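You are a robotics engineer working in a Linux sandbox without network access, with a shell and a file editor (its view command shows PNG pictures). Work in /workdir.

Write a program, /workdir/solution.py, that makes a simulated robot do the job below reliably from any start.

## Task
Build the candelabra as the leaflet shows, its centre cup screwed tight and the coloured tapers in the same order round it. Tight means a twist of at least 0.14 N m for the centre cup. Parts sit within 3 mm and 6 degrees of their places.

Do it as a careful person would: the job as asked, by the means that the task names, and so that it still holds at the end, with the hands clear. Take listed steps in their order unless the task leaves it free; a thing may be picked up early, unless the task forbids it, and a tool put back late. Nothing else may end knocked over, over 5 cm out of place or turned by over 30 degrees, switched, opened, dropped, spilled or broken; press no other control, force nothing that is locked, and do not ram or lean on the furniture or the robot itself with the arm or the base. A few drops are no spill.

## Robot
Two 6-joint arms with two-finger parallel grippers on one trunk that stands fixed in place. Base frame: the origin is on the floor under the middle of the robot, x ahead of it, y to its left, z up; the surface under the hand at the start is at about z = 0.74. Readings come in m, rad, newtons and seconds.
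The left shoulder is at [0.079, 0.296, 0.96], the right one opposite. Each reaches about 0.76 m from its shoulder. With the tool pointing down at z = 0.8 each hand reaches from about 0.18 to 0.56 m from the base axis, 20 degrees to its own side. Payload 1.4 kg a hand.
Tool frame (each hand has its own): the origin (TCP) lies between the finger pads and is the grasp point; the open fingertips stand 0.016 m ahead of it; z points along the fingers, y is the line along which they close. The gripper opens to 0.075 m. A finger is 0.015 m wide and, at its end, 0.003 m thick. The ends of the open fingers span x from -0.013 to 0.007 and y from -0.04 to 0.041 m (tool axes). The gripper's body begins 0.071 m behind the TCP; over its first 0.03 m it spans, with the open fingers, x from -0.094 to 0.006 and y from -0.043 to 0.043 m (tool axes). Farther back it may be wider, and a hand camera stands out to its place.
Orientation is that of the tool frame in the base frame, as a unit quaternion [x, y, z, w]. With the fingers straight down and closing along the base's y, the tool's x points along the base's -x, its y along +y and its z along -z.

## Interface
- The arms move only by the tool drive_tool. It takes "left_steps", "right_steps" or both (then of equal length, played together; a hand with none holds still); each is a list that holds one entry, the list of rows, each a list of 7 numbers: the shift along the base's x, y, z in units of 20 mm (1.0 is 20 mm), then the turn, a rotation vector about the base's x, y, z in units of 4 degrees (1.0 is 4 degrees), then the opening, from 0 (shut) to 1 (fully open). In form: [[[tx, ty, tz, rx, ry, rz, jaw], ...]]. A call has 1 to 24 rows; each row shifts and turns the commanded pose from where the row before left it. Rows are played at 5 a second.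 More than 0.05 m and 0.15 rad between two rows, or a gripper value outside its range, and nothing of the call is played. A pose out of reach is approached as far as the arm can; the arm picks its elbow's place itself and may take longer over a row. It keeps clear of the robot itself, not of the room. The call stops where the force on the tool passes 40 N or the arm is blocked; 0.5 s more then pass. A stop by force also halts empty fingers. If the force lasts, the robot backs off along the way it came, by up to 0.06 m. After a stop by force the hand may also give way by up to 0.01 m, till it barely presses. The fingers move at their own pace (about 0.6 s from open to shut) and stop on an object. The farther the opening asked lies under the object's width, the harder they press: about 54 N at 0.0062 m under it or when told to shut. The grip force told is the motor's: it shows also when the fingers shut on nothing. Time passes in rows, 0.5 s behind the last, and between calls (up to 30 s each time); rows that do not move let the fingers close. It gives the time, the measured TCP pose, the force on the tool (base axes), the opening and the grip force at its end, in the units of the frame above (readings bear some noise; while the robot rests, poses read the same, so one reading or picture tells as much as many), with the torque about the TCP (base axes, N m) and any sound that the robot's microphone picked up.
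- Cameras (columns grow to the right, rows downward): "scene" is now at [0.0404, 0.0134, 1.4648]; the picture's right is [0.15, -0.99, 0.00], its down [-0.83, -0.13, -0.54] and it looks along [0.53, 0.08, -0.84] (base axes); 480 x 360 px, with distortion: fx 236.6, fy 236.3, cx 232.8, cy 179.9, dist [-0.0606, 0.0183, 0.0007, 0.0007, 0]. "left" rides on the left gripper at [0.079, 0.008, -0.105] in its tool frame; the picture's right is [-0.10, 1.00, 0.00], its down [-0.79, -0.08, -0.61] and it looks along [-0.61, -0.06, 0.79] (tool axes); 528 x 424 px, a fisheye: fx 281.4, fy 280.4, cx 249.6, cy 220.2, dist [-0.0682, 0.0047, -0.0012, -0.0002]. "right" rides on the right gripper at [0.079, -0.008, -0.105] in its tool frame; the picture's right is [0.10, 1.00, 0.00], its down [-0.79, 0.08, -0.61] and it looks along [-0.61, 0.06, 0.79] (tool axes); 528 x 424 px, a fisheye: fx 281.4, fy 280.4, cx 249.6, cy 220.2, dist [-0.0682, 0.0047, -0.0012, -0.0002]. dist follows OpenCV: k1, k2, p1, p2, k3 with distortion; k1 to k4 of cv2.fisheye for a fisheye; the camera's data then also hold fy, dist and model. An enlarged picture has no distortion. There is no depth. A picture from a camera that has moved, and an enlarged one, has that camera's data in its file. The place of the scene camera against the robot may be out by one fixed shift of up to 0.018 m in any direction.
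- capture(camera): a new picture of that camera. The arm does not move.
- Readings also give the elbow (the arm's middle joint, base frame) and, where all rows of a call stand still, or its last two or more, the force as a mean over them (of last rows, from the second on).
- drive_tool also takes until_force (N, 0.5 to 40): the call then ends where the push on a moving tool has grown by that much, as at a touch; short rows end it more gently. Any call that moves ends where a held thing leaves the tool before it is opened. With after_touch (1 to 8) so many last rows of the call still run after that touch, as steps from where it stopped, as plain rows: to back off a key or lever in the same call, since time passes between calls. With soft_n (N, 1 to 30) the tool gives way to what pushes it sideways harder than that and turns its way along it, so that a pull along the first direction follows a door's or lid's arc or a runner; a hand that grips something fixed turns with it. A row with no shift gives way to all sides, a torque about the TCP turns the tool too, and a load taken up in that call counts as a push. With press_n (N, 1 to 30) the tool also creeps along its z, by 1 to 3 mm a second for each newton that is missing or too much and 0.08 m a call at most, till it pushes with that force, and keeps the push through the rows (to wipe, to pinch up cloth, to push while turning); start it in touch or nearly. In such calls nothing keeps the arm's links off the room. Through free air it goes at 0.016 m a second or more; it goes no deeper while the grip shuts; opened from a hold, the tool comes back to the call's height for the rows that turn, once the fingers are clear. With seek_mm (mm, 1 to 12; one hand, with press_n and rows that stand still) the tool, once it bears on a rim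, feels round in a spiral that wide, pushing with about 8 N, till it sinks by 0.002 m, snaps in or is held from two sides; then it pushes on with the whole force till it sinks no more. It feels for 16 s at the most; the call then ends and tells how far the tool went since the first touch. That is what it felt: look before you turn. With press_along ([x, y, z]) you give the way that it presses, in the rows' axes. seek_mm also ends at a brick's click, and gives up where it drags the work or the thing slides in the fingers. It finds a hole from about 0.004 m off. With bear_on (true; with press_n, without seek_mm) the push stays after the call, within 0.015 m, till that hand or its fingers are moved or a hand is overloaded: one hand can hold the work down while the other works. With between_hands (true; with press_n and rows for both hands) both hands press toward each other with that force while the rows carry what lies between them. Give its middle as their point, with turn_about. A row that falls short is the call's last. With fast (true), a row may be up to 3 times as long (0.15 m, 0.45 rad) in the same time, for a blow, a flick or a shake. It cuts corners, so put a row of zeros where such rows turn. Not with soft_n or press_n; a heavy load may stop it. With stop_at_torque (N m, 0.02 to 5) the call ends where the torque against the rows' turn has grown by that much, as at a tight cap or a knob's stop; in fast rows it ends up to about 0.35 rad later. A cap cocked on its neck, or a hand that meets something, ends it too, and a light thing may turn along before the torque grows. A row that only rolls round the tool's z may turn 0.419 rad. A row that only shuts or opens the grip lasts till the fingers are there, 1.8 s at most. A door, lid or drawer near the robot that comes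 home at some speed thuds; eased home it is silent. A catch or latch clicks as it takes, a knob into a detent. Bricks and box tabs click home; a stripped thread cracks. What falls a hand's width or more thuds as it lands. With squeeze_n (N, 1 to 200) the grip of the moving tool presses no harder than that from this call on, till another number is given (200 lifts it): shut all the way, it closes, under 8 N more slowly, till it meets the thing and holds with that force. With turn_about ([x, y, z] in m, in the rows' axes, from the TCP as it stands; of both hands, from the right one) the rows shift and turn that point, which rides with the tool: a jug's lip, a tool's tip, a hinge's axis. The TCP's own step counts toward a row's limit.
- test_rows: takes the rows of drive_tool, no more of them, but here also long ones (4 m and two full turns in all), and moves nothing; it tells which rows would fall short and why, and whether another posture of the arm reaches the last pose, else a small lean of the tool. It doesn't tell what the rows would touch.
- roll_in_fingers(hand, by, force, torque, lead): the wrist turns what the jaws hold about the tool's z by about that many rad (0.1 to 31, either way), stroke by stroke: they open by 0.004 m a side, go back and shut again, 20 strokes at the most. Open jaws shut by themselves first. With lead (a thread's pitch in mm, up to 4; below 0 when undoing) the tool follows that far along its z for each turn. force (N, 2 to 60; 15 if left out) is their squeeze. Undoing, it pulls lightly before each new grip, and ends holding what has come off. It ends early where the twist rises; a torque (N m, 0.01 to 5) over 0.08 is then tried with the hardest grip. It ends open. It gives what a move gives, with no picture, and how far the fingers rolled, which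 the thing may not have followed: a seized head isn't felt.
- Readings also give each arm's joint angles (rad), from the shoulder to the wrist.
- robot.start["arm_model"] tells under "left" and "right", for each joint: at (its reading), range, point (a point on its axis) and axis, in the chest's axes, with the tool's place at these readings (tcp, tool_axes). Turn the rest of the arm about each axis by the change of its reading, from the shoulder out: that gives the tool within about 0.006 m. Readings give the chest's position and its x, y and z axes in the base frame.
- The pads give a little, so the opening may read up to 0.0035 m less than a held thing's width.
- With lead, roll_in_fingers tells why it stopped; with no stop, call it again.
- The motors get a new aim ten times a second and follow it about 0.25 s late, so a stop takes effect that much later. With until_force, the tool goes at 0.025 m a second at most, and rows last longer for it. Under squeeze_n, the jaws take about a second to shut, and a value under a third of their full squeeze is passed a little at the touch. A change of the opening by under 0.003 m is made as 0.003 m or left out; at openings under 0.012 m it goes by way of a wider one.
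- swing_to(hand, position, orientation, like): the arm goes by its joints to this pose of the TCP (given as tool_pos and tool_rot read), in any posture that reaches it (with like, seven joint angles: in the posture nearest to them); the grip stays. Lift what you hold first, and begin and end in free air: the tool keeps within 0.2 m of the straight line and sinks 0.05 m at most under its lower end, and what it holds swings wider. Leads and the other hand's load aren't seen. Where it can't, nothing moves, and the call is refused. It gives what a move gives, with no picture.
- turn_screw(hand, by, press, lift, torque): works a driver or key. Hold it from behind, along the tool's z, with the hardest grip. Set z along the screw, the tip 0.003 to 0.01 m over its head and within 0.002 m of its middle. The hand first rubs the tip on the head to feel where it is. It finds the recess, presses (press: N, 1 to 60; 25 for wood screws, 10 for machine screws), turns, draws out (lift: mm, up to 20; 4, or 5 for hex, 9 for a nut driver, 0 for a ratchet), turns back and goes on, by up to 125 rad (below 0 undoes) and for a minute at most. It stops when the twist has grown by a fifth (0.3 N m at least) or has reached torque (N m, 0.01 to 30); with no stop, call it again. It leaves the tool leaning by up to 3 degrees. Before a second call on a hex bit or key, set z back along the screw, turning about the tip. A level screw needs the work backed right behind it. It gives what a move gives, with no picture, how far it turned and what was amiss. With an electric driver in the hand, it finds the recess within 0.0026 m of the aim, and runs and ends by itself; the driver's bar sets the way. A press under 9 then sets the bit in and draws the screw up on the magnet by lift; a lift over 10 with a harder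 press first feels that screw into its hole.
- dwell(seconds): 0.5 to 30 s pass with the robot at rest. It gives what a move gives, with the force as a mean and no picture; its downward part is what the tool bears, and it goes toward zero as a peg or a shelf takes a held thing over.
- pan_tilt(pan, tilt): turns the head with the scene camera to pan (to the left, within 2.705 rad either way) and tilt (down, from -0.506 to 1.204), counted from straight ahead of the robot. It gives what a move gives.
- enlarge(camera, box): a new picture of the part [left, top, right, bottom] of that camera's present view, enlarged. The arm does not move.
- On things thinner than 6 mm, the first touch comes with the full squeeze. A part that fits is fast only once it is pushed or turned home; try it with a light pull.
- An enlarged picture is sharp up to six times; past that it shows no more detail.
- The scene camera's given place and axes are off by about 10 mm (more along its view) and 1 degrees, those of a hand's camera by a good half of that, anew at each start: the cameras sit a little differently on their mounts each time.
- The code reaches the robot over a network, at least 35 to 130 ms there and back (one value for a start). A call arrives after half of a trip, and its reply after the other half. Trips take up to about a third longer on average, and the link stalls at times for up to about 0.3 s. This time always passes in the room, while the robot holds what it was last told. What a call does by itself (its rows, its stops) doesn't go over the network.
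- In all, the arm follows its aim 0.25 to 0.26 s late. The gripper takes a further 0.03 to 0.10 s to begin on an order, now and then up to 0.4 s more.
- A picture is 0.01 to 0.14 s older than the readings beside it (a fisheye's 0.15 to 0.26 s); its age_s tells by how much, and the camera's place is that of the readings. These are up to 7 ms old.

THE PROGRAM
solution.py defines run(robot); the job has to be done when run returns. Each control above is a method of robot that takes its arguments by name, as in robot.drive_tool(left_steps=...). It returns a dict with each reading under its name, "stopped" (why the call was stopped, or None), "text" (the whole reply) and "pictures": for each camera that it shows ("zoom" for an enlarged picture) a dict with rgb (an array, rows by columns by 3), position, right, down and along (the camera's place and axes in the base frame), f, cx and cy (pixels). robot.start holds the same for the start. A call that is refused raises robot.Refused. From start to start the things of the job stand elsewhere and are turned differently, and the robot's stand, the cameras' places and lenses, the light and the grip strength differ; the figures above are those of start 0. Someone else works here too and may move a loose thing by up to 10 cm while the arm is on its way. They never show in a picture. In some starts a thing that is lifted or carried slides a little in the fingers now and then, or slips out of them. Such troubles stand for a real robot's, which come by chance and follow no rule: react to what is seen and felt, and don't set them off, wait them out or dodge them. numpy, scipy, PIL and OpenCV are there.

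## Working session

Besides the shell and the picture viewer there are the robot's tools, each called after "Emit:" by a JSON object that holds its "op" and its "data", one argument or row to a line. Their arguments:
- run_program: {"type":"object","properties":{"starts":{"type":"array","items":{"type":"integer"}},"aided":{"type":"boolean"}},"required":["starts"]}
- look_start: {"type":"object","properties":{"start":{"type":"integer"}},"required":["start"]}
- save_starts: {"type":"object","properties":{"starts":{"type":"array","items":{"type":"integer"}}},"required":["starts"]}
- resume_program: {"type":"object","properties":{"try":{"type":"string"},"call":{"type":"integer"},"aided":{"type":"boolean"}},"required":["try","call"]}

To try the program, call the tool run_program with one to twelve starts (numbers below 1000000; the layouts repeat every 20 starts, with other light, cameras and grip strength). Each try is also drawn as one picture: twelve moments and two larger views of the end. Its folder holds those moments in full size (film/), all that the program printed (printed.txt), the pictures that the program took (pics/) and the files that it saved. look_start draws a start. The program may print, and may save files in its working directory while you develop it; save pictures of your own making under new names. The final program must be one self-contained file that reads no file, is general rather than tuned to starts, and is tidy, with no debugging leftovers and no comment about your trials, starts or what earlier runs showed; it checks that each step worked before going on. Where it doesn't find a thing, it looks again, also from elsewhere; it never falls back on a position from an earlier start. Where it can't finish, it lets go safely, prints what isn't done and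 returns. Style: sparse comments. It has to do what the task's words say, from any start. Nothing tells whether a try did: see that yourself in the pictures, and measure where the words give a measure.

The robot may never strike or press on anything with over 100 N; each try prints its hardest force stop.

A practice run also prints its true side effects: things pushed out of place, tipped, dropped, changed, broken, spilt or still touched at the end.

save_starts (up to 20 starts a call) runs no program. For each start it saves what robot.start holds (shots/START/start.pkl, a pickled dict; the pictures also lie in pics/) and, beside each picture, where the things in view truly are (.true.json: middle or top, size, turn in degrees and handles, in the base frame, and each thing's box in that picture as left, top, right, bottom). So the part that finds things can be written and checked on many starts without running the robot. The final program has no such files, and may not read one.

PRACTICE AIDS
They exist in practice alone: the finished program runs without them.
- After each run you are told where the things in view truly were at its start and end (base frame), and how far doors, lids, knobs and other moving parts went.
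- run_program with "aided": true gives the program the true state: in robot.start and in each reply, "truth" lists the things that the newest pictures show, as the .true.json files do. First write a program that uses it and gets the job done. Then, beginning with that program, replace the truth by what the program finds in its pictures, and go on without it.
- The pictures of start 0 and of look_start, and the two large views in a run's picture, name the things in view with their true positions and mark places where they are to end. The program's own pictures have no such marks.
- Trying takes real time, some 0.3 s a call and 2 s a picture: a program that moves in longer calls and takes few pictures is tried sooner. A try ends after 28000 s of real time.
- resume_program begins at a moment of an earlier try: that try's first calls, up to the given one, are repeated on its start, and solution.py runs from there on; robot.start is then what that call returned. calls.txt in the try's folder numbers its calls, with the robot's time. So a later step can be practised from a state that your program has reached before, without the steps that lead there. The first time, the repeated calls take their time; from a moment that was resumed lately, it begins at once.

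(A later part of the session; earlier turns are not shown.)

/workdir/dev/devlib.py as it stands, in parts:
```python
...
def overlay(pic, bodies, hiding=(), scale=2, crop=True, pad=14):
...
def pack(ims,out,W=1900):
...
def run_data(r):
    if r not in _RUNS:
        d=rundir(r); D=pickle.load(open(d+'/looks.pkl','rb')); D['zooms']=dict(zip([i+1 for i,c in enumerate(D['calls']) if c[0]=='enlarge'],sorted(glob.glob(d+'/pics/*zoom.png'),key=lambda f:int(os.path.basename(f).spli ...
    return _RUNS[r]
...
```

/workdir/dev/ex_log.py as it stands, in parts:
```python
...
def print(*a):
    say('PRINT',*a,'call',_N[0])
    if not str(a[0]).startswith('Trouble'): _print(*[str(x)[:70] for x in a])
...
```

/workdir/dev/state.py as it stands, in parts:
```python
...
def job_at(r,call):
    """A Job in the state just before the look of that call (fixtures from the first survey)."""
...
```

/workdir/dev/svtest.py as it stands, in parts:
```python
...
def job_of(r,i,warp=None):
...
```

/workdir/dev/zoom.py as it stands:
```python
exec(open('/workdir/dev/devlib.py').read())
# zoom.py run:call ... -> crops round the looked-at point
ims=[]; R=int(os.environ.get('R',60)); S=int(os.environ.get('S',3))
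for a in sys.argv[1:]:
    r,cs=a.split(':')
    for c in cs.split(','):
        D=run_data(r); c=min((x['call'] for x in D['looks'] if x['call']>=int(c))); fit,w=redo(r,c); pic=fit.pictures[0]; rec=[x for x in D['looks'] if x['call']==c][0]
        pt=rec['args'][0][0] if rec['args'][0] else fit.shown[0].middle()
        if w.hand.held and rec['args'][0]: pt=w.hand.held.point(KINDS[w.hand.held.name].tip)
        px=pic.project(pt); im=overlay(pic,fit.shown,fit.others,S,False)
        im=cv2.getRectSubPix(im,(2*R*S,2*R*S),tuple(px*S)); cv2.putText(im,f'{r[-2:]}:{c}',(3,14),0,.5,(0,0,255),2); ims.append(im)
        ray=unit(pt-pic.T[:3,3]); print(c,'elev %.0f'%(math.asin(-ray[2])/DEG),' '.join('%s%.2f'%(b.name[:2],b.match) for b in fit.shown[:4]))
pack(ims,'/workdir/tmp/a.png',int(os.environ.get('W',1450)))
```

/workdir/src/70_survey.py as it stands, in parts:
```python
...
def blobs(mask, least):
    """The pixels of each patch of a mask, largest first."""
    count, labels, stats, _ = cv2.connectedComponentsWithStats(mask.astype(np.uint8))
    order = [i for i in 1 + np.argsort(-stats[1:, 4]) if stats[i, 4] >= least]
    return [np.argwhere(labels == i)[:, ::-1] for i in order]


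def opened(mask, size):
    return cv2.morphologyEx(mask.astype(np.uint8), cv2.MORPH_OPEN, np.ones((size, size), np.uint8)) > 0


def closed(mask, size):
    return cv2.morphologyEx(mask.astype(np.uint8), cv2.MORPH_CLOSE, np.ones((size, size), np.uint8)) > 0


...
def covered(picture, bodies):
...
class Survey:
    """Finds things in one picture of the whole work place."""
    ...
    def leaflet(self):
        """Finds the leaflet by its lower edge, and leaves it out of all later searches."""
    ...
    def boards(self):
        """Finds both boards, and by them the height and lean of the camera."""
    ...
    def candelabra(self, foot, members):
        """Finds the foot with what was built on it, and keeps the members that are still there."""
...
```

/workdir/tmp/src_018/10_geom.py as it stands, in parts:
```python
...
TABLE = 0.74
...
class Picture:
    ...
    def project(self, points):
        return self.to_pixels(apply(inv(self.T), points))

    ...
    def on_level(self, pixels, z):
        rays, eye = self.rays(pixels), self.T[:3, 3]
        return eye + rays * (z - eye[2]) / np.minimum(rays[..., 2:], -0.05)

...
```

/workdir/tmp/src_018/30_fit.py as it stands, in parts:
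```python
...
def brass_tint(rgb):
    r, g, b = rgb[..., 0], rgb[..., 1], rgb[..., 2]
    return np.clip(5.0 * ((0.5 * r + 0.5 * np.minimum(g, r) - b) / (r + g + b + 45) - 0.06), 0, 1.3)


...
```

```bash
cd /workdir; cat src/70_survey.py; ls runs/019_start59/m*; python3 -c "
import cv2,numpy as np
a=[cv2.imread(f'runs/019_start59/{n}') for n in sorted(__import__('os').listdir('runs/019_start59')) if n.startswith('m0')]
print([x.shape for x in a])
"
```

```text
# ---------------------------------------------------------------- finding things with the scene camera

FLAT = spread(np.array([2, 2, 0.3]), np.array([0.2, 0.2, 1.5]))
STANDING = spread(np.array([2, 2, 1]), np.array([1.5, 1.5, 2]))
LYING = spread(3, 5)


def blobs(mask, least):
    """The pixels of each patch of a mask, largest first."""
    count, labels, stats, _ = cv2.connectedComponentsWithStats(mask.astype(np.uint8))
    order = [i for i in 1 + np.argsort(-stats[1:, 4]) if stats[i, 4] >= least]
    return [np.argwhere(labels == i)[:, ::-1] for i in order]


def opened(mask, size):
    return cv2.morphologyEx(mask.astype(np.uint8), cv2.MORPH_OPEN, np.ones((size, size), np.uint8)) > 0


def closed(mask, size):
    return cv2.morphologyEx(mask.astype(np.uint8), cv2.MORPH_CLOSE, np.ones((size, size), np.uint8)) > 0


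def grown(mask, size):
    return cv2.dilate(mask.astype(np.uint8), np.ones((size, size), np.uint8)) > 0


def filled(mask, pixels):
    """A mask of the convex hull of some pixels."""
    return cv2.fillConvexPoly(np.zeros(mask.shape[:2], np.uint8), cv2.convexHull(pixels.astype(np.int32)), 1) > 0


def silhouette(picture, body, step=1):
    """The top left pixel of a box round a body, and where in the box the body shows."""
    corners = np.clip(picture.project(body.point(body.shape.hull)), -60, (picture.width + 60, picture.height + 60))
    low, high = np.floor(corners.min(0) / step).astype(int), np.ceil(corners.max(0) / step).astype(int)
    grid = np.dstack(np.meshgrid(np.arange(low[0], high[0] + 1), np.arange(low[1], high[1] + 1))) * step
    depth = body.shape.depth(apply(inv(body.T), picture.T[:3, 3]), picture.rays(grid.reshape(-1, 2)) @ body.T[:3, :3])
    return low, np.isfinite(depth).reshape(grid.shape[:2])


def covered(picture, bodies):
    mask = np.zeros((picture.height, picture.width), bool)
    for body in bodies:
        low, shown = silhouette(picture, body)
        pixels = np.argwhere(shown)[:, ::-1] + low
        mask[tuple(pixels[picture.holds(pixels)].T[::-1])] = True
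    return mask


def attitudes(shape, rolls=range(0, 360, 30)):
    """Ways in which a loose part may stand or lie; an arm rests on both its ends."""
    if shape is ARM:
        turns = [[rot(pitch * DEG * EY) @ rot(roll * DEG * EX) for pitch in range(-24, 13)] for roll in rolls]
        return [max(row, key=lambda R: ((shape.hull - shape.middle) @ R[2]).min()) for row in turns]
    return [np.eye(3)] + [rot((98 if shape is CENTRE_CUP else 90) * DEG * EY)] * (shape is not DISH)


def resting_turns(shape):
    return [rot(a * DEG * UP) @ R for R in attitudes(shape) for a in range(0, 360, 360 if R[2, 2] == 1 else 15)]


def read_order(picture):
    """The colours in the leaflet's view from above, clockwise, or None."""
    rgb = picture.smooth()
    light = rgb.sum(-1)
    paper = opened(light > 0.7 * np.percentile(light, 90), 3)
    drawn = np.ones(light.shape, np.uint8)
    for patch in blobs(paper, 350):
        drawn[tuple(patch.T[::-1])] = 0
    depth = cv2.GaussianBlur(cv2.distanceTransform(drawn, cv2.DIST_L2, 5), (0, 0), 1.5)
    discs = peaks_of(depth, 400, 15)[:, ::-1]
    discs = discs[picture.holds(discs, 8) & (depth[tuple(discs.T[::-1])] > 5)]
    radii = depth[tuple(discs.T[::-1])]
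    names = [name for name in WAX if name != "white"]
    for middle, radius in zip(discs, radii):
        away = np.linalg.norm(discs - middle, axis=1) / (radius + 1e-6)
        cups = discs[(abs(away - 1.55) < 0.35) & (abs(radii - 0.35 * radius) < 0.12 * radius)]
        if len(cups) != 5 or norm(cups.mean(0) - middle) > 0.3 * radius:
            continue
        cups = sorted(cups, key=lambda cup: bearing(cup - middle))
        colours = np.array([cv2.getRectSubPix(rgb, (int(0.22 * radius) + 1,) * 2, cup.astype(float)).mean((0, 1)) for cup in cups])
        hues, wanted = (unit(c - c.mean(1, keepdims=True)) for c in (colours, np.array([WAX[name] for name in names])))
        likeness = hues @ wanted.T
        best = linear_sum_assignment(-likeness)[1]
        if likeness[range(5), best].min() > 0.6:
            return [names[i] for i in best]
    return None


class Survey:
    """Finds things in one picture of the whole work place."""

    def __init__(self, room, picture):
        self.room, self.picture, self.rgb = room, picture, picture.smooth()
        self.bare = greenish(self.rgb) & (self.rgb[..., 1] > 1.1 * self.rgb[..., 0])
        patches = blobs(opened(self.bare, 15), 20000)
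        if not patches:
            raise Failed("the table is not in sight")
        self.outline = cv2.convexHull(np.vstack(patches).astype(np.int32))[:, 0]
        self.table = filled(self.rgb, self.outline)
        self.found, self.taken = [], np.zeros_like(self.table)

    def add(self, body):
        self.found.append(body)
        self.taken |= covered(self.picture, [body])

    def mask(self, shape):
        """Where the picture has a shape's colour."""
        tint = shape.tint(self.rgb)
        if shape.tint is brass_tint:
            off_boards = ~grown(covered(self.picture, self.room.boards), 5)
            return (tint > np.where(off_boards, 0.25, 0.62)) & self.table
        if shape is DISH:
            return (tint > 0.4) & (self.rgb.sum(-1) < 450) & ~(greenish(self.rgb) & (tint < 0.9)) & self.table
        if shape is TAPERS["white"]:
            return (tint > 0.9) & (self.rgb.min(-1) > 115) & self.table
        return (tint > 0.6) & self.table

    def leaflet(self):
        """Finds the leaflet by its lower edge, and leaves it out of all later searches."""
        red, green, least = self.rgb[..., 0], self.rgb[..., 1], self.rgb.min(-1)
        pale = red / (green + 1) + 0.25 * least / np.median(least[self.table]) > 1.2
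        paper = pale & (least > 115) & (brass_tint(self.rgb) < 0.05)
        cards = blobs(closed(opened(paper & self.table, 5), 9), 2500)
        if not cards:
            raise Failed("the leaflet is not in sight")
        sheet = min(cards, key=lambda card: card[:, 1].min() // 20)
        corners = cv2.approxPolyDP(cv2.convexHull(sheet.astype(np.int32)), 3, True)[:, 0]
        sides = [(a, b) for a, b in zip(corners, np.roll(corners, -1, 0)) if b[0] < a[0]]
        right, left = self.picture.on_level(np.array(max(sides, key=lambda side: side[0][0] - side[1][0])), TABLE)
        size = (0, -5, 0), (130, norm(left - right) / MM + 5, 330)
        card = Body("leaflet", Shape().box(*size).slab(*size).done(),
                    pose(rot((bearing(left - right) - 90 * DEG) * UP), right))
        self.table &= ~(grown(filled(self.rgb, sheet), 3) & (brass_tint(self.rgb) < 0.7))
        self.table[:int(self.picture.project(card.point([0, 0.15, 0.035]))[1]) - 25] = False
        return card

    def clutter(self):
        """Other things on the table, as boxes to keep clear of."""
        other = self.table & ~greenish(self.rgb) & ~grown(self.taken | covered(self.picture, self.room.boards), 21)
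        boxes = []
        for patch in blobs(closed(opened(other, 7), 25), 2500):
            points = self.picture.on_level(patch[::5], TABLE + 10 * MM)[:, :2]
            centre, (a, b), angle = cv2.minAreaRect((points / MM).astype(np.float32))
            size = (-a / 2, -b / 2, 0), (a / 2, b / 2, 40)
            boxes.append(Body("clutter", Shape().box(*size).slab(*size).done(),
                              pose(rot(angle * DEG * UP), np.r_[np.array(centre) * MM, TABLE])))
        return boxes

    def board(self, shape, patch):
        """The best fit of a board to a patch of pixels."""
        centre, size, angle = cv2.minAreaRect(self.picture.on_level(patch[::7], BOARD)[:, :2].astype(np.float32))
        eye, tried = self.picture.T[:3, 3], []
        scale = np.clip(2.07 * math.sqrt(shape.half.prod() / np.prod(size)), 0.94, 1.06)
        for quarter, nearer in itertools.product(range(4), (1, scale)):
            T = pose(rot((angle + 90 * quarter) * DEG * UP), eye + nearer * ((*centre, TABLE) - eye))
            tried.append(Body("board", shape, T, FLAT))
            fit = Fit([self.picture], tried[-1:], [Tie(tried[-1], spread(20, np.array([1, 1, 4])))])
            fit.seek(self.picture, tried[-1:], 24, 1).refine((3, 1.5), 200)
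        return max(tried, key=lambda board: board.match)

    def boards(self):
        """Finds both boards, and by them the height and lean of the camera."""
        brass = brass_tint(self.rgb)
        wood = opened((wood_tint(self.rgb) > 0.15) & (brass > 0.03) & (brass < 0.62) & self.table, 5)
        patches = [patch[wood[tuple(patch.T[::-1])]] for patch in blobs(opened(self.table & ~self.bare, 31), 9000)]
        patches = sorted((patch for patch in patches if len(patch) > 4000), key=len)[-2:]
        if len(patches) < 2:
            raise Failed("the boards are not in sight")
        pairs = [[self.board(shape, patch) for shape, patch in zip((RACK, TRAY), order)] for order in (patches, patches[::-1])]
        boards = max(pairs, key=lambda pair: pair[0].match + pair[1].match)
        head, level = self.room.head, spread(np.array([30, 30, 0.1]), np.array([0.02, 0.02, 4]))
        ties = [Tie(b, level, T=levelled(b.T, TABLE)) for b in boards]
        Fit([self.picture], boards, ties + [Tie(head, spread(np.array([6, 6, 14]), 1))]).refine((3, 3, 2, 1.2, 1))
        if min(b.match for b in boards) < 0.35:
            raise Failed("the boards are not in sight")
        for board in boards:
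            board.seat = levelled(board.T, TABLE)
        self.room.boards = boards
        self.room.edge = self.picture.on_level(self.outline, TABLE)[:, :2].astype(np.float32)

    def share(self, body, mask):
        """How much of a body's free outline has its colour."""
        shown = covered(self.picture, [body]) & ~self.taken
        return (shown & mask).sum() / (shown.sum() + 30)

    def fit(self, body, doubt):
        return Fit([self.picture], [body], [Tie(body, doubt)], self.found + self.room.boards)

    def racked_arms(self):
        rack, mask = self.room.boards[0], self.mask(ARM)
        for k in range(-2, 3):
            seat = pose(rot(90 * DEG * UP) @ rot(3 * DEG * EY), (52 * MM * k, -20.6 * MM, 29.9 * MM))
            arm = Body("arm", ARM, rack.T @ seat, spread(1, 2), rack, seat)
            self.fit(arm, spread(np.array([1, 1, 0.5]), 1.5)).refine((3, 2, 1))
            if arm.match > 0.45 and self.share(arm, mask) > 0.6:
                self.add(arm)

    def stood_tapers(self):
        tray = self.room.boards[1]
        for x, y in itertools.product((54.3, 114.3), (-68, 0, 68)):
            seat = pose(None, np.array([x, y, 8]) * MM)
            tapers = [Body(name, TAPERS[name], tray.T @ seat, spread(1, 2), tray, seat) for name in WAX if not self.named(name)]
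            shares = [self.share(taper, self.mask(taper.shape)) for taper in tapers]
            if tapers and max(shares) > 0.35:
                taper = tapers[int(np.argmax(shares))]
                self.fit(taper, spread(np.array([0.7, 0.7, 0.3]), 1.5)).refine((3, 2, 1))
                if taper.match > 0.35:
                    self.add(taper)

    def named(self, name):
        return [body for body in self.found if body.name == name]

    def lay(self, body):
        """Slides a body along the line of sight till it rests on the ground."""
        if body.shape is DISH:
            body.T = turned_about(body.T, body.middle(), self.room.lean_at(body.p) @ body.T[:3, :3].T)
        ray = unit(body.middle() - self.picture.T[:3, 3])
        points = body.point(body.shape.hull)
        body.T = shifted(body.T, ray * (points[:, 2] - self.room.ground(points, -3 * MM)).min() / -ray[2])
        higher = np.array([shifted(body.T, -by * MM * ray) for by in range(0, 40, 4)])
        gaps = self.room.gaps(higher, [body.shape.hull], self.room.boards + self.named("foot"), 0.0)[0]
        body.T = higher[np.argmax(gaps > -4 * MM)]

    def guesses(self, name, shape, turns, patch, worth):
        """Bodies whose outlines cover most of the colour near a patch, and their twins with the same outline."""
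        centre = self.picture.on_level(patch.mean(0), BOARD + 10 * MM)
        low, high = patch.min(0) // 2, patch.max(0) // 2
        guesses = []
        for R in turns:
            body = Body(name, shape, pose(R, centre - R @ shape.middle))
            self.lay(body)
            corner, shown = silhouette(self.picture, body, 2)
            size = np.array(shown.shape[::-1])
            start, end = np.minimum(low, high - size) - 6, np.maximum(high, low + size) + 6
            window = worth[start[1] + 400:end[1] + 400, start[0] + 400:end[0] + 400]
            _, score, _, at = cv2.minMaxLoc(cv2.matchTemplate(window, shown.astype(np.float32), cv2.TM_CCORR))
            pixel = self.picture.project(body.middle()) + 2 * (start + at - corner)
            body.T = shifted(body.T, self.picture.on_level(pixel, body.middle()[2]) - body.middle())
            guesses.append((score, body))
        guesses.sort(key=lambda guess: -guess[0])
        best = [body for score, body in guesses[:5] if score > 0.75 * guesses[0][0] and score > 40]
        ray = unit(centre - self.picture.T[:3, 3])
        twins = [(np.eye(3) - 2 * np.outer(ray, ray)) @ b.T[:3, :3] @ np.diag([1, -1, 1]) @ b.T[:3, :3].T for b in best]
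        return best + [Body(name, shape, turned_about(b.T, b.middle(), R)) for b, R in zip(best, twins) if shape is not DISH]

    def hunt(self, wanted):
        """Finds loose parts of one colour; wanted maps each name to its shape and number."""
        mask, passed = self.mask(next(iter(wanted.values()))[0]), np.zeros_like(self.table)
        while True:
            missing = [(name, shape) for name, (shape, count) in wanted.items() if len(self.named(name)) < count]
            left = mask & ~grown(self.taken, 5) & ~passed
            patches = blobs(closed(opened(left, 3), 7), 220)
            if not missing or not patches:
                return
            worth = np.pad(np.where(self.taken, 0, np.where(left, 1, -0.6))[::2, ::2].astype(np.float32), 400)
            results = [(0.0, None)]
            for name, shape in missing:
                for body in self.guesses(name, shape, resting_turns(shape), patches[0], worth):
                    for widths in ((4, 2.5, 1.5, 1), (4, 2.5, 1.5, 1), (1.5, 1)):
                        self.lay(body)
                        doubt = FLAT * 2 if shape is DISH else spread(1, 3) * widths[0]
                        fit = self.fit(body, doubt).refine(widths, 220 if widths[0] > 2 else 2000)
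                    share = self.share(body, mask)
                    if body.match > 0.4 and share > 0.55:
                        results.append(((body.match - 0.35) * fit.sought[body] * share, body))
            body = max(results, key=lambda result: result[0])[1]
            if body:
                body.doubt = STANDING if tilt_of(body.T) < 2 * DEG else LYING
                self.add(body)
            else:
                passed[tuple(patches[0].T[::-1])] = True

    def candelabra(self, foot, members):
        """Finds the foot with what was built on it, and keeps the members that are still there."""
        mask = closed((brass_tint(self.rgb) > 0.3) & self.table & ~covered(self.picture, self.room.boards), 11)
        hubs = [self.picture.on_level(patch.mean(0), TABLE + 0.07) - 0.07 * UP for patch in blobs(opened(mask, 15), 1200)[:4]]
        yaws = range(0, 360, 18) if members else range(0, 72, 24)
        starts = [foot.T] * bool(members) + [pose(rot(yaw * DEG * UP) @ foot.T[:3, :3], hub) for yaw in yaws for hub in hubs]
        seats = [inv(body.on.T) @ body.T for body in members]
        results = []
        for start in starts:
            foot.T = levelled(start, TABLE)
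            for body, seat in zip(members, seats):
                body.T = body.on.T @ seat
            ties = [Tie(foot, FLAT * (8, 8, 1, 1, 1, 8))] + [Tie(body, spread(0.2, 0.4), body.on) for body in members]
            fit = Fit([self.picture], [foot] + members, ties, self.room.boards)
            fit.seek(self.picture, fit.shown, 24, 1).refine((3, 1.5, 1), 200)
            results.append((fit.match, fit.poses()))
            if members and fit.match > 0.58:
                break
        match, poses = max(results, key=lambda result: result[0], default=(0, None))
        if match < 0.45:
            raise Failed("the foot is not in sight")
        fit.restore(poses)
        foot.seat, foot.doubt = levelled(foot.T, TABLE), FLAT
        self.add(foot)
        for body in members:
            hidden = covered(self.picture, [b for b in [foot] + members if b.shape.tint is not body.shape.tint])
            shown = covered(self.picture, [body]) & ~hidden
            if body.on in self.found and (self.mask(body.shape) & shown).sum() > 0.25 * (shown.sum() - 150):
                self.add(body)
runs/019_start59/m0014.png
runs/019_start59/m0021.png
runs/019_start59/m0027.png
runs/019_start59/m0035.png
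runs/019_start59/m0041.png
runs/019_start59/m0047.png
runs/019_start59/m0055.png
runs/019_start59/m0123.png
runs/019_start59/m0131.png
runs/019_start59/m0137.png
runs/019_start59/m0143.png
runs/019_start59/m0151.png
runs/019_start59/m0157.png
[(591, 1350, 3), (617, 1401, 3), (617, 1404, 3), (748, 1386, 3), (745, 1389, 3), (745, 1387, 3), (599, 1326, 3), (596, 1323, 3), (614, 1401, 3), (617, 1405, 3), (617, 1401, 3), (745, 1387, 3), (742, 1387, 3)]
```

```bash
cd /workdir; cat dev/svtest.py; cat > tmp/t.py <<'E'
exec(open('dev/state.py').read())
j,rec=job_at('019_start58',498)
print(j.room.edge.reshape(-1,2))
D=run_data('019_start58')
print(D.keys(), D['sends'][0].keys() if isinstance(D['sends'][0],dict) else D['sends'][0])
E
python3 tmp/t.py; grep -n "sends" dev/ex_log.py
```

```text
exec(open('/workdir/dev/devlib.py').read())
# svtest.py [run:index ...] : runs Job.survey on recorded mosaics
from multiprocessing import Pool
def job_of(r,i,warp=None):
    link,room,pic,s=mosaic_of(r,i)
    if warp: pic=Picture({'rgb':warp(pic.rgb),'f':pic.f[0],'cx':pic.centre[0],'cy':pic.centre[1]},room.head,pic.mount)
    class R: start=run_data(r)['start']
    job=Job(R); job.room=room; job.planner.room=room; room.mosaic=lambda: pic; room.turn_head=lambda *a:None
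    for w in job.workers: w.park=w.recover=lambda:None; w.room=room
    job.read_leaflet=lambda card:setattr(job,'card',card)
    P=s['parts']; foot=[T for n,T,on in P if n=='foot']
    if foot: job.foot.T=foot[0].copy()
    for pl in job.places:
        if pl.on:
            for n,T,on in P:
                if on==pl.on.name and (n==pl.name or pl.name is None and n in WAX) and norm(T[:3,3]-pl.T[:3,3])<4*MM:
                    pl.part=Body(n,shape_of(n,0),T.copy(),SEATED,pl.on,inv(pl.on.T)@T)
    held=[n for n,T,on in P if on in HANDS]
    return job,pic,s,held
def one(a):
    r,i=a[:2]; warp=WARPS[a[2]] if len(a)>2 else None
    job,pic,s,held=job_of(r,i,warp); m=len(job.members()); t=time.time()
    try: job.survey(())
    except Failed as e: return f'{a} FAILED {e}'
    want={'arm':5,'dish':6,'centre cup':1,'foot':1,**dict.fromkeys(WAX,1)}
    for n in [b.name for b in job.room.parts]+held: want[n]-=1
    miss={k:v for k,v in want.items() if v}
    if warp or not i:
        c=job.card; ref=json.load(open('/workdir/tmp/cards.json')).get(str(int(r.split('start')[1])%20)) if os.path.exists('/workdir/tmp/cards.json') else None
        if not ref: print('CARD',a,c.p.round(3),round(bearing(c.T[:3,0])/DEG),c.shape.hull[:,1].max().round(3))
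        elif norm(c.p[:2]-ref)>.035: miss['card']=c.p.round(2)
    if os.environ.get('DRAW'): cv2.imwrite('/workdir/tmp/sv_%s_%d.png'%(r,i),overlay(pic,job.room.parts+job.room.boards,(),1,True,40))
    return f'{a} miss {miss} members {len(job.members())}/{m} {time.time()-t:.0f}s' if miss or m!=len(job.members()) else None
def gam(g,k): return lambda rgb: np.clip((rgb/128.)**g*128*np.array(k),0,255).astype(np.uint8)
WARPS={'red':gam(1,(1.05,1,.98)),'cyan':gam(1,(.95,1,1.02)),'hi':gam(1.2,(1.05,1.02,1)),'lo':gam(.82,(.97,1,1.02))}
if __name__=='__main__':
    if sys.argv[1:] and ':' in sys.argv[1]: L=[(a.split(':')[0],int(a.split(':')[1])) for a in sys.argv[1:]]
    else:
        L=[]
        for d in sorted(sum([glob.glob(f'/workdir/runs/{p}*/looks.pkl') for p in sys.argv[1:] or ['014','016']],[])):
            r=d.split('/')[-2]; n=len(run_data(r)['surveys']); L+=[(r,int(i)) for i in sorted(set(np.linspace(0,n-1,min(n,4)).astype(int)))]
            if os.environ.get('WARP'): L+=[(r,0,w) for w in WARPS]
    with Pool(2) as p:
        out=[o for o in p.map(one,L,1) if o]
    print(len(L),'surveys');print('\n'.join(out))
[[ 0.2923 -0.5828]
 [ 0.291  -0.5693]
 [ 0.2908 -0.5502]
 [ 0.2908 -0.532 ]
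 [ 0.2896  0.6294]
 [ 0.2896  0.7037]
 [ 0.2904  0.7063]
 [ 0.4061  0.7815]
 [ 0.7182  0.7792]
 [ 0.8142  0.7769]
 [ 0.8164  0.7765]
 [ 0.9775 -0.8242]
 [ 0.9755 -0.8247]
 [ 0.8967 -0.8267]]
dict_keys(['surveys', 'looks', 'calls', 'sends', 'start', 'zooms']) dict_keys(['side', 'q0', 'lag0', 'aims', 'call', 'held', 'q1'])
92:    pickle.dump(dict(surveys=_SURVEYS,looks=_POSES,calls=_CALLS,sends=_SENDS,start={k:v for k,v in robot.start.items() if k!='truth'}),open('looks.pkl','wb')); say('real',time.time()-_T0)
```

View /workdir/runs/019_start59/m0014.png

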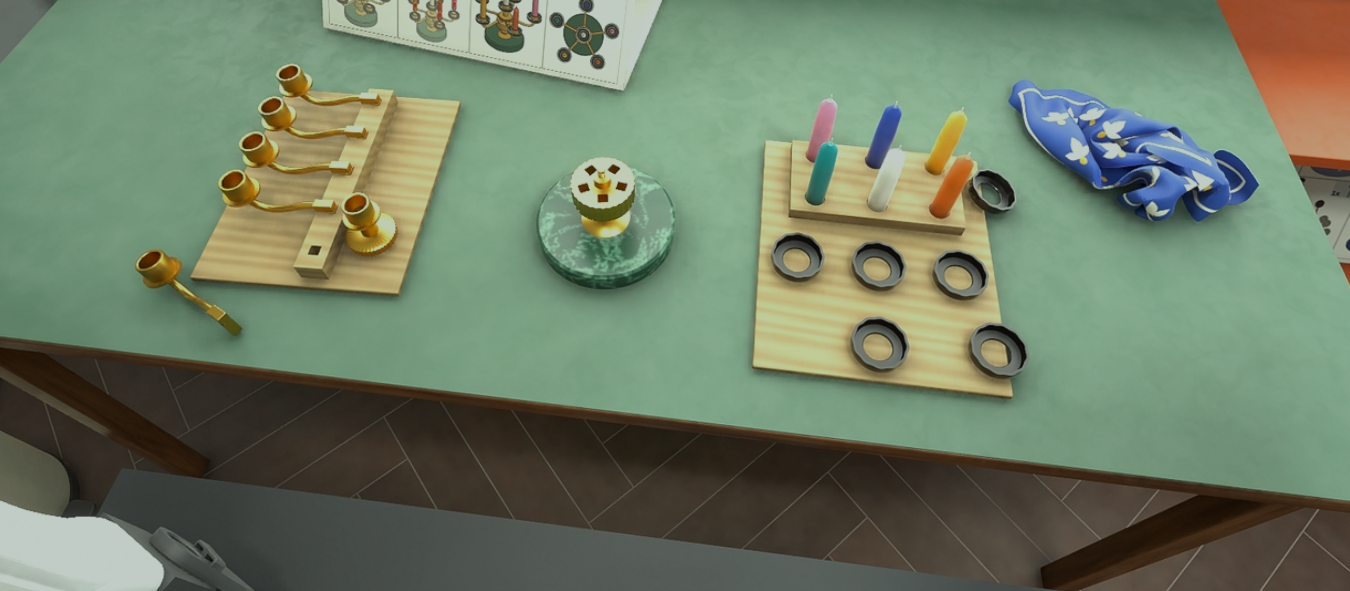

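```bash
cd /workdir; cat > tmp/t.py <<'E'
exec(open('dev/state.py').read())
ims=[]
for i in (0,1,3,6):
    job,pic,s,held=job_of('019_start59',i)
    sv=Survey(job.room,pic); sv.boards(); sv.leaflet()
    mask = closed((brass_tint(sv.rgb) > 0.3) & sv.table & ~covered(pic, job.room.boards), 11)
    B=blobs(opened(mask, 15), 200)
    print([len(b) for b in B],[pic.on_level(b.mean(0),TABLE+.07) for b in B])
    try: sv.candelabra(job.foot,[])
    except Failed as e: print(e)
    print(job.foot.p, job.foot.match)
    px=pic.project(np.array([.45,.12,.81])).astype(int)
    c=lambda im: cv2.resize(cv2.getRectSubPix(im,(200,200),tuple(map(float,px))),None,fx=2,fy=2)
    print(sv.rgb[px[1]-60:px[1]+20:4,px[0]].astype(int).tolist())
    ims+= [c(overlay(pic,[job.foot],(),1,False)), c(np.dstack([(np.clip(brass_tint(sv.rgb),0,1)*255).astype(np.uint8)]*3))]
pack(ims,'tmp/a.png',1600)
E
python3 tmp/t.py; cat src/40_parts.py
```

```text
[1244, 1088, 626, 560, 458] [array([0.3669, 0.5224, 0.81  ]), array([0.4734, 0.1125, 0.81  ]), array([ 0.6185, -0.2474,  0.81  ]), array([0.5171, 0.1204, 0.81  ]), array([0.6216, 0.4966, 0.81  ])]
the foot is not in sight
[0.3485 0.5328 0.74  ] 0.1309929677423428
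[[184, 193, 170], [190, 200, 171], [191, 201, 162], [191, 203, 153], [191, 203, 157], [192, 203, 171], [192, 203, 176], [192, 203, 177], [125, 129, 91], [76, 79, 20], [71, 76, 20], [104, 97, 29], [146, 120, 37], [145, 118, 36], [142, 116, 37], [110, 127, 87], [63, 100, 75], [65, 106, 79], [65, 107, 80], [58, 96, 71]]
[1258, 1064, 642, 587, 456] [array([0.3682, 0.5218, 0.81  ]), array([0.4749, 0.1125, 0.81  ]), array([ 0.6199, -0.2479,  0.81  ]), array([0.518 , 0.1208, 0.81  ]), array([0.6231, 0.496 , 0.81  ])]
the foot is not in sight
[0.3481 0.5287 0.74  ] 0.12291322709906581
[[188, 199, 175], [191, 203, 174], [191, 202, 171], [191, 202, 159], [191, 203, 164], [192, 203, 173], [192, 203, 175], [191, 203, 177], [91, 87, 31], [74, 77, 20], [70, 75, 20], [130, 115, 40], [146, 119, 37], [139, 113, 33], [130, 111, 42], [99, 132, 102], [59, 97, 72], [73, 116, 88], [59, 99, 74], [58, 97, 72]]
[1062, 1033, 838, 589, 350] [array([0.4735, 0.1146, 0.81  ]), array([0.3665, 0.5211, 0.81  ]), array([ 0.6245, -0.2495,  0.81  ]), array([0.5169, 0.1192, 0.81  ]), array([0.6212, 0.4968, 0.81  ])]
the foot is not in sight
[0.   0.   0.74] 0.0
[[193, 204, 181], [193, 204, 181], [85, 53, 17], [84, 44, 4], [182, 188, 169], [193, 204, 179], [193, 204, 179], [182, 191, 158], [76, 76, 21], [70, 75, 22], [70, 73, 19], [151, 129, 48], [147, 119, 37], [145, 117, 35], [143, 121, 42], [93, 116, 83], [84, 124, 97], [66, 106, 79], [73, 116, 88], [62, 103, 77]]
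[1598, 1218, 683, 595, 516, 331, 254] [array([0.3709, 0.5218, 0.81  ]), array([0.4767, 0.1115, 0.81  ]), array([ 0.6217, -0.2487,  0.81  ]), array([0.6264, 0.4953, 0.81  ]), array([0.5182, 0.118 , 0.81  ]), array([0.4752, 0.5009, 0.81  ]), array([0.527 , 0.5019, 0.81  ])]
[0.5071 0.1168 0.74  ] 0.7024038402767269
[[187, 178, 81], [134, 92, 11], [120, 76, 4], [184, 163, 66], [108, 83, 36], [130, 121, 85], [189, 198, 167], [175, 185, 154], [78, 79, 21], [70, 76, 21], [68, 70, 14], [150, 124, 42], [141, 115, 35], [136, 110, 33], [106, 114, 71], [81, 120, 94], [75, 116, 89], [60, 97, 73], [69, 106, 82], [73, 110, 86]]
# ---------------------------------------------------------------- the parts (sizes in mm)

WAX = {"white": (210, 215, 195), "blue": (50, 70, 143), "pink": (203, 121, 141),
       "orange": (208, 98, 24), "yellow": (211, 156, 16), "teal": (39, 127, 120)}
HUB_TOP, SOCKET_OUT, SOCKET_HALF, STUD_TOP = 87.6, 20.0, 5.0, 108.1
TENON, BLOCK_TOP, ARM_LENGTH = 20.0, 9.7, 88.5
ARM_CUP_TOP, CENTRE_CUP_TOP, CUP_WALL, CUP_DEPTH = 45.1, 60.0, 19.4, 18.0
CUP_SEAT, THREAD, PITCH = 100.6, 5.0, 1.25
DISH_HEIGHT, DISH_RADIUS, TAPER_RADIUS = 12.2, 27.6, 10.25


def with_cup(shape, lower, top, x=0.0):
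    """Adds a flanged candle cup on top of the lower profile."""
    flange, count = top - CUP_WALL, len(lower)
    profile = [(17.9, flange - 3.7), (18.4, flange - 3.3), (18.4, flange), (13.8, flange), (13.7, top - 0.8),
               (12.9, top), (11.3, top), (10.8, top - 0.5), (10.8, top - CUP_DEPTH), (0, top - CUP_DEPTH)]
    shape.turned(lower + profile, x * MM, plain=[count + i for i in (3, 6, 7, 8)])
    shape.circle(10.8 * MM, (top - 0.4) * MM, HOLE, x * MM)
    return shape.rod((x, 0, flange), (x, 0, top), 14).rod((x, 0, flange - 6), (x, 0, flange), 18.4)


def arm_shape():
    shape = Shape(brass_tint)
    levels = ((4.65, 0), (4.65, 2.5 - TENON), (3.65, -TENON))
    shape.block(np.array([(a * w, b * w, z) for a in (-1, 1) for b in (-1, 1) for w, z in levels]) * MM)
    shape.box((-4.3, -4.68, 0), (16, 4.68, BLOCK_TOP))
    bends = [(14, 5.45), (22, 4.3), (30, 3.3), (39, 0.9), (49, -2.4), (59, -5.3), (68, -5.8), (76, -3.4),
             (82.7, 1.2), (86.7, 8), (89, 18)]
    tube = np.array([(x, 0, z) for x, z in bends])
    shape.bent(tube * MM, 3.53 * MM)
    for a, b in ((0, 2), (2, 6), (6, 8), (8, 10)):
        shape.rod(tube[a], tube[b], 4.3)
    shape.slab((-4.7, -4.7, 0), (16, 4.7, BLOCK_TOP)).slab((-4.7, -4.7, -TENON), (4.7, 4.7, 0))
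    return with_cup(shape, [(0, 17), (5, 17)], ARM_CUP_TOP, ARM_LENGTH).done()


def centre_cup_shape():
    shape = Shape(brass_tint).rod((0, 0, 0), (0, 0, 11), 26).rod((0, 0, 11), (0, 0, 35), 8.5)
    return with_cup(shape.circle(26 * MM, 8.25 * MM, CREASE), [(0, 0), (26, 0), (26, 8.2), (8.3, 14), (8.3, 32)], CENTRE_CUP_TOP).done()


def foot_shape():
    shape = Shape(brass_tint)
    shape.turned([(26, 24.4), (25, 24.9), (10, 34.4), (10, 40), (14, 50), (14, 63.7), (32.1, 63.7),
                  (32.1, HUB_TOP), (9, HUB_TOP), (9, 98.1), (3.4, 98.1), (3.4, STUD_TOP - 0.7), (2.7, STUD_TOP),
                  (0, STUD_TOP)], creases=(7, 9), plain=(1, 2, 3, 4, 5, 8, 10))
    square = np.array([(1, 1, 0), (-1, 1, 0), (-1, -1, 0), (1, -1, 0)]) * SOCKET_HALF * MM
    for k in range(5):
        shape.path(apply(socket_pose(k), square), HOLE, True)
    shape.circle(72 * MM, 24.5 * MM, FAINT)
    for low, high, radius in ((0, 25, 75), (25, 64, 20), (64, HUB_TOP, 32.3), (HUB_TOP, 98, 9), (98, STUD_TOP, 3.5)):
        shape.rod((0, 0, low), (0, 0, high), radius)
    return shape.done()


def socket_pose(k):
    return pose(rot(k * 72 * DEG * UP)) @ pose(None, np.array([SOCKET_OUT, 0, HUB_TOP]) * MM)


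def dish_shape():
    """Its wall mirrors what is near, so only the hole and the rim give edges."""
    shape = Shape(black_tint)
    shape.turned([(14.4, 0), (26.3, 0), (DISH_RADIUS, DISH_HEIGHT), (25, DISH_HEIGHT), (24.3, 1.4), (14.4, 1.4), (14.4, 0)],
                 plain=(1, 2, 3, 4, 6))
    shape.circle(DISH_RADIUS * MM, DISH_HEIGHT * MM, CREASE).circle(25 * MM, DISH_HEIGHT * MM, HOLE)
    return shape.rod((0, 0, 0), (0, 0, DISH_HEIGHT), DISH_RADIUS).done()


def taper_shape(colour):
    shape = Shape(wax_tint(colour), matt=True)
    shape.turned([(0, 0), (9.3, 0), (TAPER_RADIUS, 1.5), (10.2, 68), (9.05, 99.5), (3.2, 107.6), (0, 107.6)])
    return shape.rod((0, 0, 0), (0, 0, 104), TAPER_RADIUS).rod((0, 0, 104), (0, 0, 118), 3).done()


def board_shape(half, low, high):
    """A board with a block on it that holds parts."""
    shape = Shape(wood_tint, 3 * MM).box((-half[0], -half[1], 0), (*half, 8)).box(low, high, CREASE)
    shape.half = np.array(half) * MM
    return shape.slab(low, high).done()


# Sections of a finger: z, the two x, the inner face, the outer face at each x.
FINGER = np.array([(16, 4.6, -5.6, 0.2, 2.9, 0.8), (4, 6.8, -14.5, -0.2, 3.3, 3.4), (-10, 6.2, -26.5, 0.2, 6.8, 5.5),
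                   (-25, 6.6, -37.9, 0.7, 10.8, 11), (-42, 6.4, -51.1, 1.2, 19, 19.5),
                   (-58, 7, -88, 3.4, 22.5, 24), (-71, 5.5, -92.3, 3.4, 23.4, 23)])


def finger_sections(width, side):
    return np.array([[(x, side * (width / 2 + y), z) for x, y in ((x0, inner), (x0, out0), (x1, out1), (x1, inner))]
                     for z, x0, x1, inner, out0, out1 in FINGER]) * MM


@functools.lru_cache(None)
def gripper_shape(width):
    shape = Shape(black_tint, 2 * MM)
    for side in (-1, 1):
        sections = finger_sections(width, side)
        shape.path(sections[0], OUTLINE, True)
        for a, b in zip(sections, sections[1:]):
            shape.block(np.vstack([a, b]), None)
            for k in range(4):
                shape.path([a[k], b[k]], OUTLINE)
    shape.box((-94, -43, -101), (6, 43, -63), None)
    shape.turned([(0, -101), (32, -101), (32, -290), (0, -290)], -44 * MM, plain=range(4))
    return shape.slab((-94, -62, -101), (6, 62, 16)).slab((-130, -45, -290), (92, 45, -90)).done()


@functools.lru_cache(None)
def gripper_skin(width):
    """Groups of points that stand for the gripper when it keeps clear of things."""
    groups = []
    for side in (-1, 1):
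        sections = finger_sections(width, side)
        pieces = [np.vstack(pair) for pair in zip(sections, sections[1:])]
        groups += [np.vstack([sections[0], skin(pieces[:3], 7 * MM)]), skin(pieces[3:], 15 * MM)]
    boxes = [((-94, -45, -101), (6, 45, -71)), ((-125, -40, -290), (-10, 40, -200)), ((-80, -34, -200), (-10, 34, -101)),
             ((-12, -16, -125), (66, 16, -105)), ((62, -25, -125), (97, 25, -88))]
    corners = [np.array(list(itertools.product(*zip(low, high)))) * MM for low, high in boxes]
    return groups + [skin([c], size * MM) for c, size in zip(corners, (18, 35, 25, 18, 16))]


ARM, CENTRE_CUP, FOOT, DISH = arm_shape(), centre_cup_shape(), foot_shape(), dish_shape()
TAPERS = {name: taper_shape(colour) for name, colour in WAX.items()}
SHAPES = {"arm": ARM, "centre cup": CENTRE_CUP, "dish": DISH, **TAPERS}
RACK = board_shape((132.4, 108.2), (-124.5, -35.5, 8), (124.5, -5.7, 29.7))
TRAY = board_shape((142.5, 123.8), (34.4, -94.4, 8), (134.2, 94.4, 23.3))
```

View /workdir/tmp/a.png

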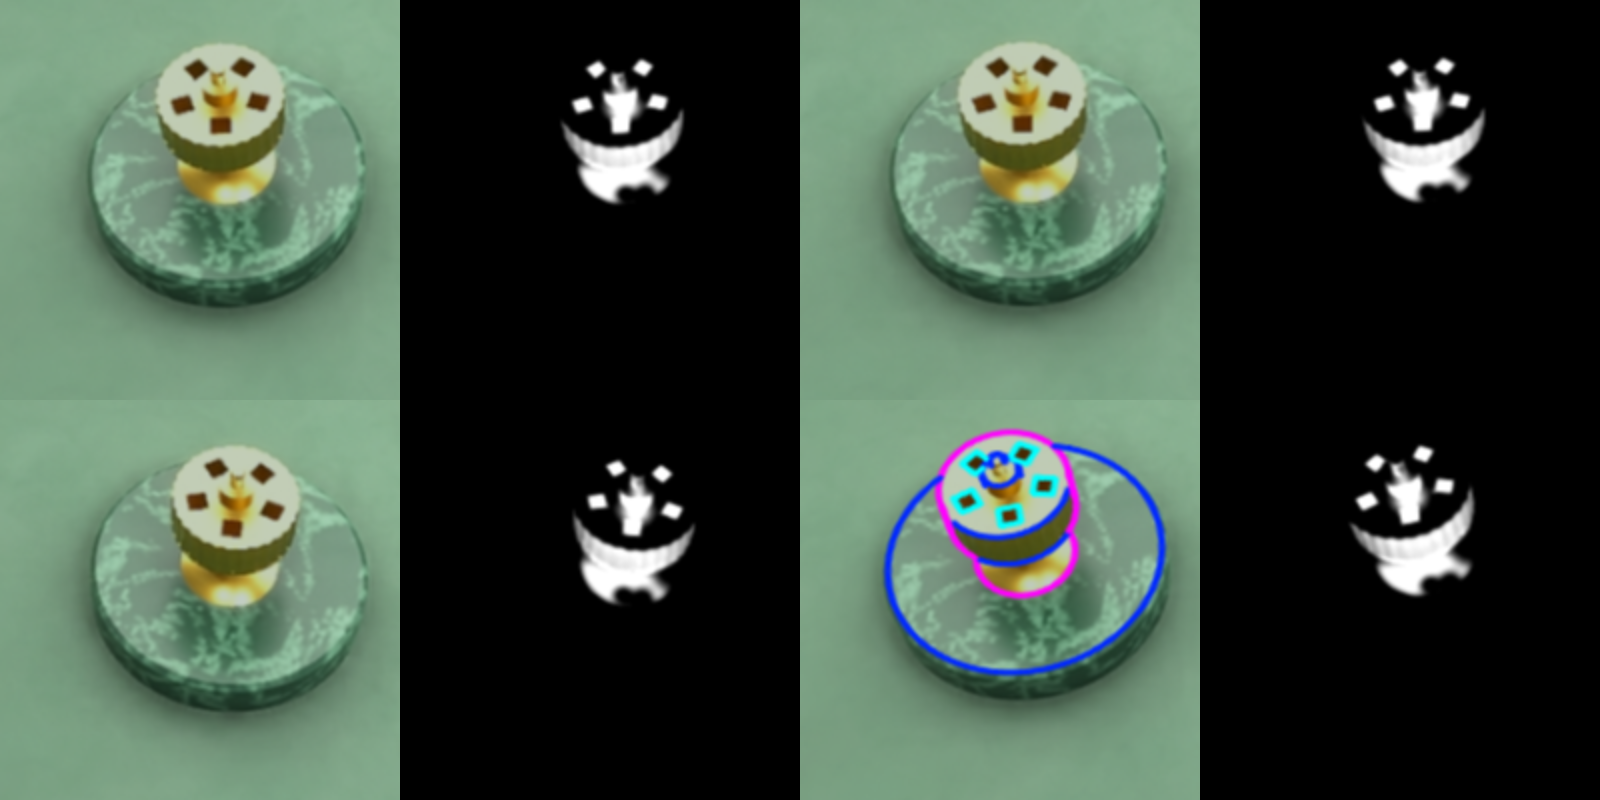

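```bash
cd /workdir; awk '/>> mount arm call 78/,/call 114/' runs/019_start59/log.txt | grep -v drive_tool | cut -c1-200;  R=80 S=2 W=1600 python3 dev/zoom.py 019_start59:78,80,83,86,90,96,99,103,110,113; awk '/call 15[0-9]/,0' runs/019_start59/log.txt | tail -22 | cut -c1-200
```

```text
>> mount arm call 78
   route 2 nodes
LOOK #80 ok foot moved [-0.5 -0.6 -0.5] [0.1 -0.1 0.2] held [0.1 0.0 -0.0] [0.3 1.2 0.4] fo0.70/309 ar0.80/284 bo0.79/340 di0.84/83 te0.86/121 0.5s
   above True [0.8 1.1 -0.5] fo0.78/251 ar0.78/236
LOOK #83 ok foot moved [-0.4 0.3 -0.6] [-0.0 0.1 -0.0] held [-0.1 -0.4 0.3] [-0.1 -1.6 -0.5] fo0.73/548 ar0.78/517 bo0.80/297 di0.65/61 te0.84/87 0.9s
   lower to 24.0: [-0.2 -1.0 21.5] [-1.7 -0.6 0.5]
   above True [0.5 0.5 -0.2] fo0.78/254 ar0.79/233
LOOK #86 ok foot moved [0.1 0.1 0.2] [0.1 0.1 0.2] held [-0.1 -0.1 -0.3] [0.1 0.0 -0.1] fo0.73/546 ar0.77/515 bo0.80/295 di0.66/51 te0.86/84 1.0s
   lower to 13.0: [0.6 0.3 20.5] [-0.8 -0.9 0.3]
   above True [0.4 0.5 -0.2] fo0.78/252 ar0.78/231
LOOK #90 ok foot moved [0.1 -0.3 -0.0] [0.0 0.0 -0.1] held [0.0 0.1 -0.2] [0.1 0.0 0.0] fo0.73/545 ar0.77/513 bo0.80/302 di0.72/42 te0.85/83 0.9s
   wiggle to 14.0: [1.8 -0.1 20.4] [-0.2 -0.6 -0.2] C
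   above True [0.6 0.6 -0.3] fo0.77/255 ar0.80/234
LOOK #95 ok foot moved [-0.3 0.3 -0.4] [-0.0 -0.1 -0.0] held [0.0 -0.1 0.1] [-0.0 -0.0 -0.0] fo0.73/556 ar0.78/515 bo0.80/304 di0.80/80 te0.86/90 1.0s
   lower to 24.0: [-0.8 -0.1 24.3] [-0.0 -0.0 -0.2]
   above True [0.7 0.9 -0.5] fo0.77/253 ar0.78/233
LOOK #98 ok foot moved [0.1 -0.5 0.2] [0.1 0.1 -0.1] held [0.0 0.1 -0.3] [-0.0 0.2 0.0] fo0.72/544 ar0.77/515 bo0.82/308 di0.74/40 te0.82/56 1.0s
   lower to 13.0: [6.5 -0.6 20.5] [0.2 -1.2 0.2]
   above True [0.6 0.8 -0.3] fo0.77/252 ar0.78/229
LOOK #102 ok foot moved [0.4 -0.3 -0.1] [0.0 0.1 -0.0] held [-0.0 -0.2 0.1] [0.1 -0.1 0.0] fo0.72/543 ar0.77/511 bo0.81/315 di0.66/46 te0.84/67 0.9s
   wiggle to 14.0: [5.3 -1.1 20.4] [-0.2 -1.6 -0.1] C
   above True [0.6 0.7 -0.3] fo0.78/254 ar0.79/233
LOOK #107 ok foot moved [-0.2 0.8 -0.3] [-0.0 -0.1 0.1] held [-0.0 0.1 0.0] [0.0 0.1 -0.0] fo0.73/554 ar0.77/514 bo0.80/293 di0.74/42 te0.85/77 0.9s
   lower to 24.0: [-0.2 -0.2 24.4] [0.4 0.6 0.4]
   above True [0.3 0.4 -0.1] fo0.77/255 ar0.79/231
LOOK #110 ok foot moved [0.1 -0.5 0.7] [0.0 0.1 0.0] held [-0.1 -0.2 -0.0] [-0.1 0.1 -0.1] fo0.72/551 ar0.78/513 bo0.81/292 di0.79/47 te0.83/61 0.9s
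   lower to 13.0: [3.3 0.3 20.5] [0.6 0.2 0.2]
   above True [0.7 0.9 -0.5] fo0.77/251 ar0.78/239
LOOK #113 ok foot moved [-0.1 0.2 -0.1] [0.0 0.0 0.0] held [0.0 0.2 -0.4] [0.2 0.3 0.0] fo0.73/544 ar0.77/522 bo0.81/295 di0.67/49 te0.85/85 0.9s
   wiggle to 14.0: [3.0 -0.9 20.5] [-0.2 -0.9 -0.0] C
PRINT Trouble: the arm does not go in. call 114
78 elev 29 ar0.71 bo0.70 ar0.68 ar0.00
80 elev 36 fo0.70 ar0.80 bo0.79 di0.84
83 elev 36 fo0.73 ar0.78 bo0.80 di0.65
86 elev 37 fo0.73 ar0.77 bo0.80 di0.66
90 elev 37 fo0.73 ar0.77 bo0.80 di0.72
98 elev 37 fo0.72 ar0.77 bo0.82 di0.74
102 elev 37 fo0.72 ar0.77 bo0.81 di0.66
107 elev 37 fo0.73 ar0.77 bo0.80 di0.74
110 elev 37 fo0.72 ar0.78 bo0.81 di0.79
113 elev 37 fo0.73 ar0.77 bo0.81 di0.67
PRINT Trouble: the foot is not in sight. call 151
PRINT Trouble: the foot is not in sight. call 157
>> lay_down  call 157
   route 2 nodes
   #158 drive_tool t=149.4 l n=24 F=[-0.9 -0.7 -0.4] w=26.9  
   #159 drive_tool t=152.5 l n=12 F=[1.2 -0.9 2.7] w=26.7  
LOOK #160 LOST arm moved [0.0 0.0 0.0] [0.0 0.0 0.0] held [0.0 0.0 0.0] [0.0 0.0 0.0] ar0.34/316 bo0.42/35 di0.51/55 te0.00/0 di0.00/0 1.7s
   #161 drive_tool t=156.9 l n=10 F=[-0.8 0.4 3.6] w=26.7  
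   #162 drive_tool t=157.7 l n=1 F=[-1.4 0.4 3.2] w=26.7  
   #163 drive_tool t=158.7 l n=1 F=[-1.4 0.9 3.8] w=45.5  
   #164 drive_tool t=160.3 l n=5 F=[1.1 -1.8 -0.4] w=45.5  
   route 2 nodes
   #165 drive_tool t=166.2 l n=24 F=[0.1 -0.5 -1.0] w=45.5  
   #166 drive_tool t=168.6 l n=9 F=[-0.8 0.4 -1.4] w=45.5  
PRINT Not done: arm not in place, arm not in place, arm not in place, arm not in place, arm not in place, centre cup not in place, dish not in place, dish not in place, dish not in place, dish not in 
real 495.556227684021
```

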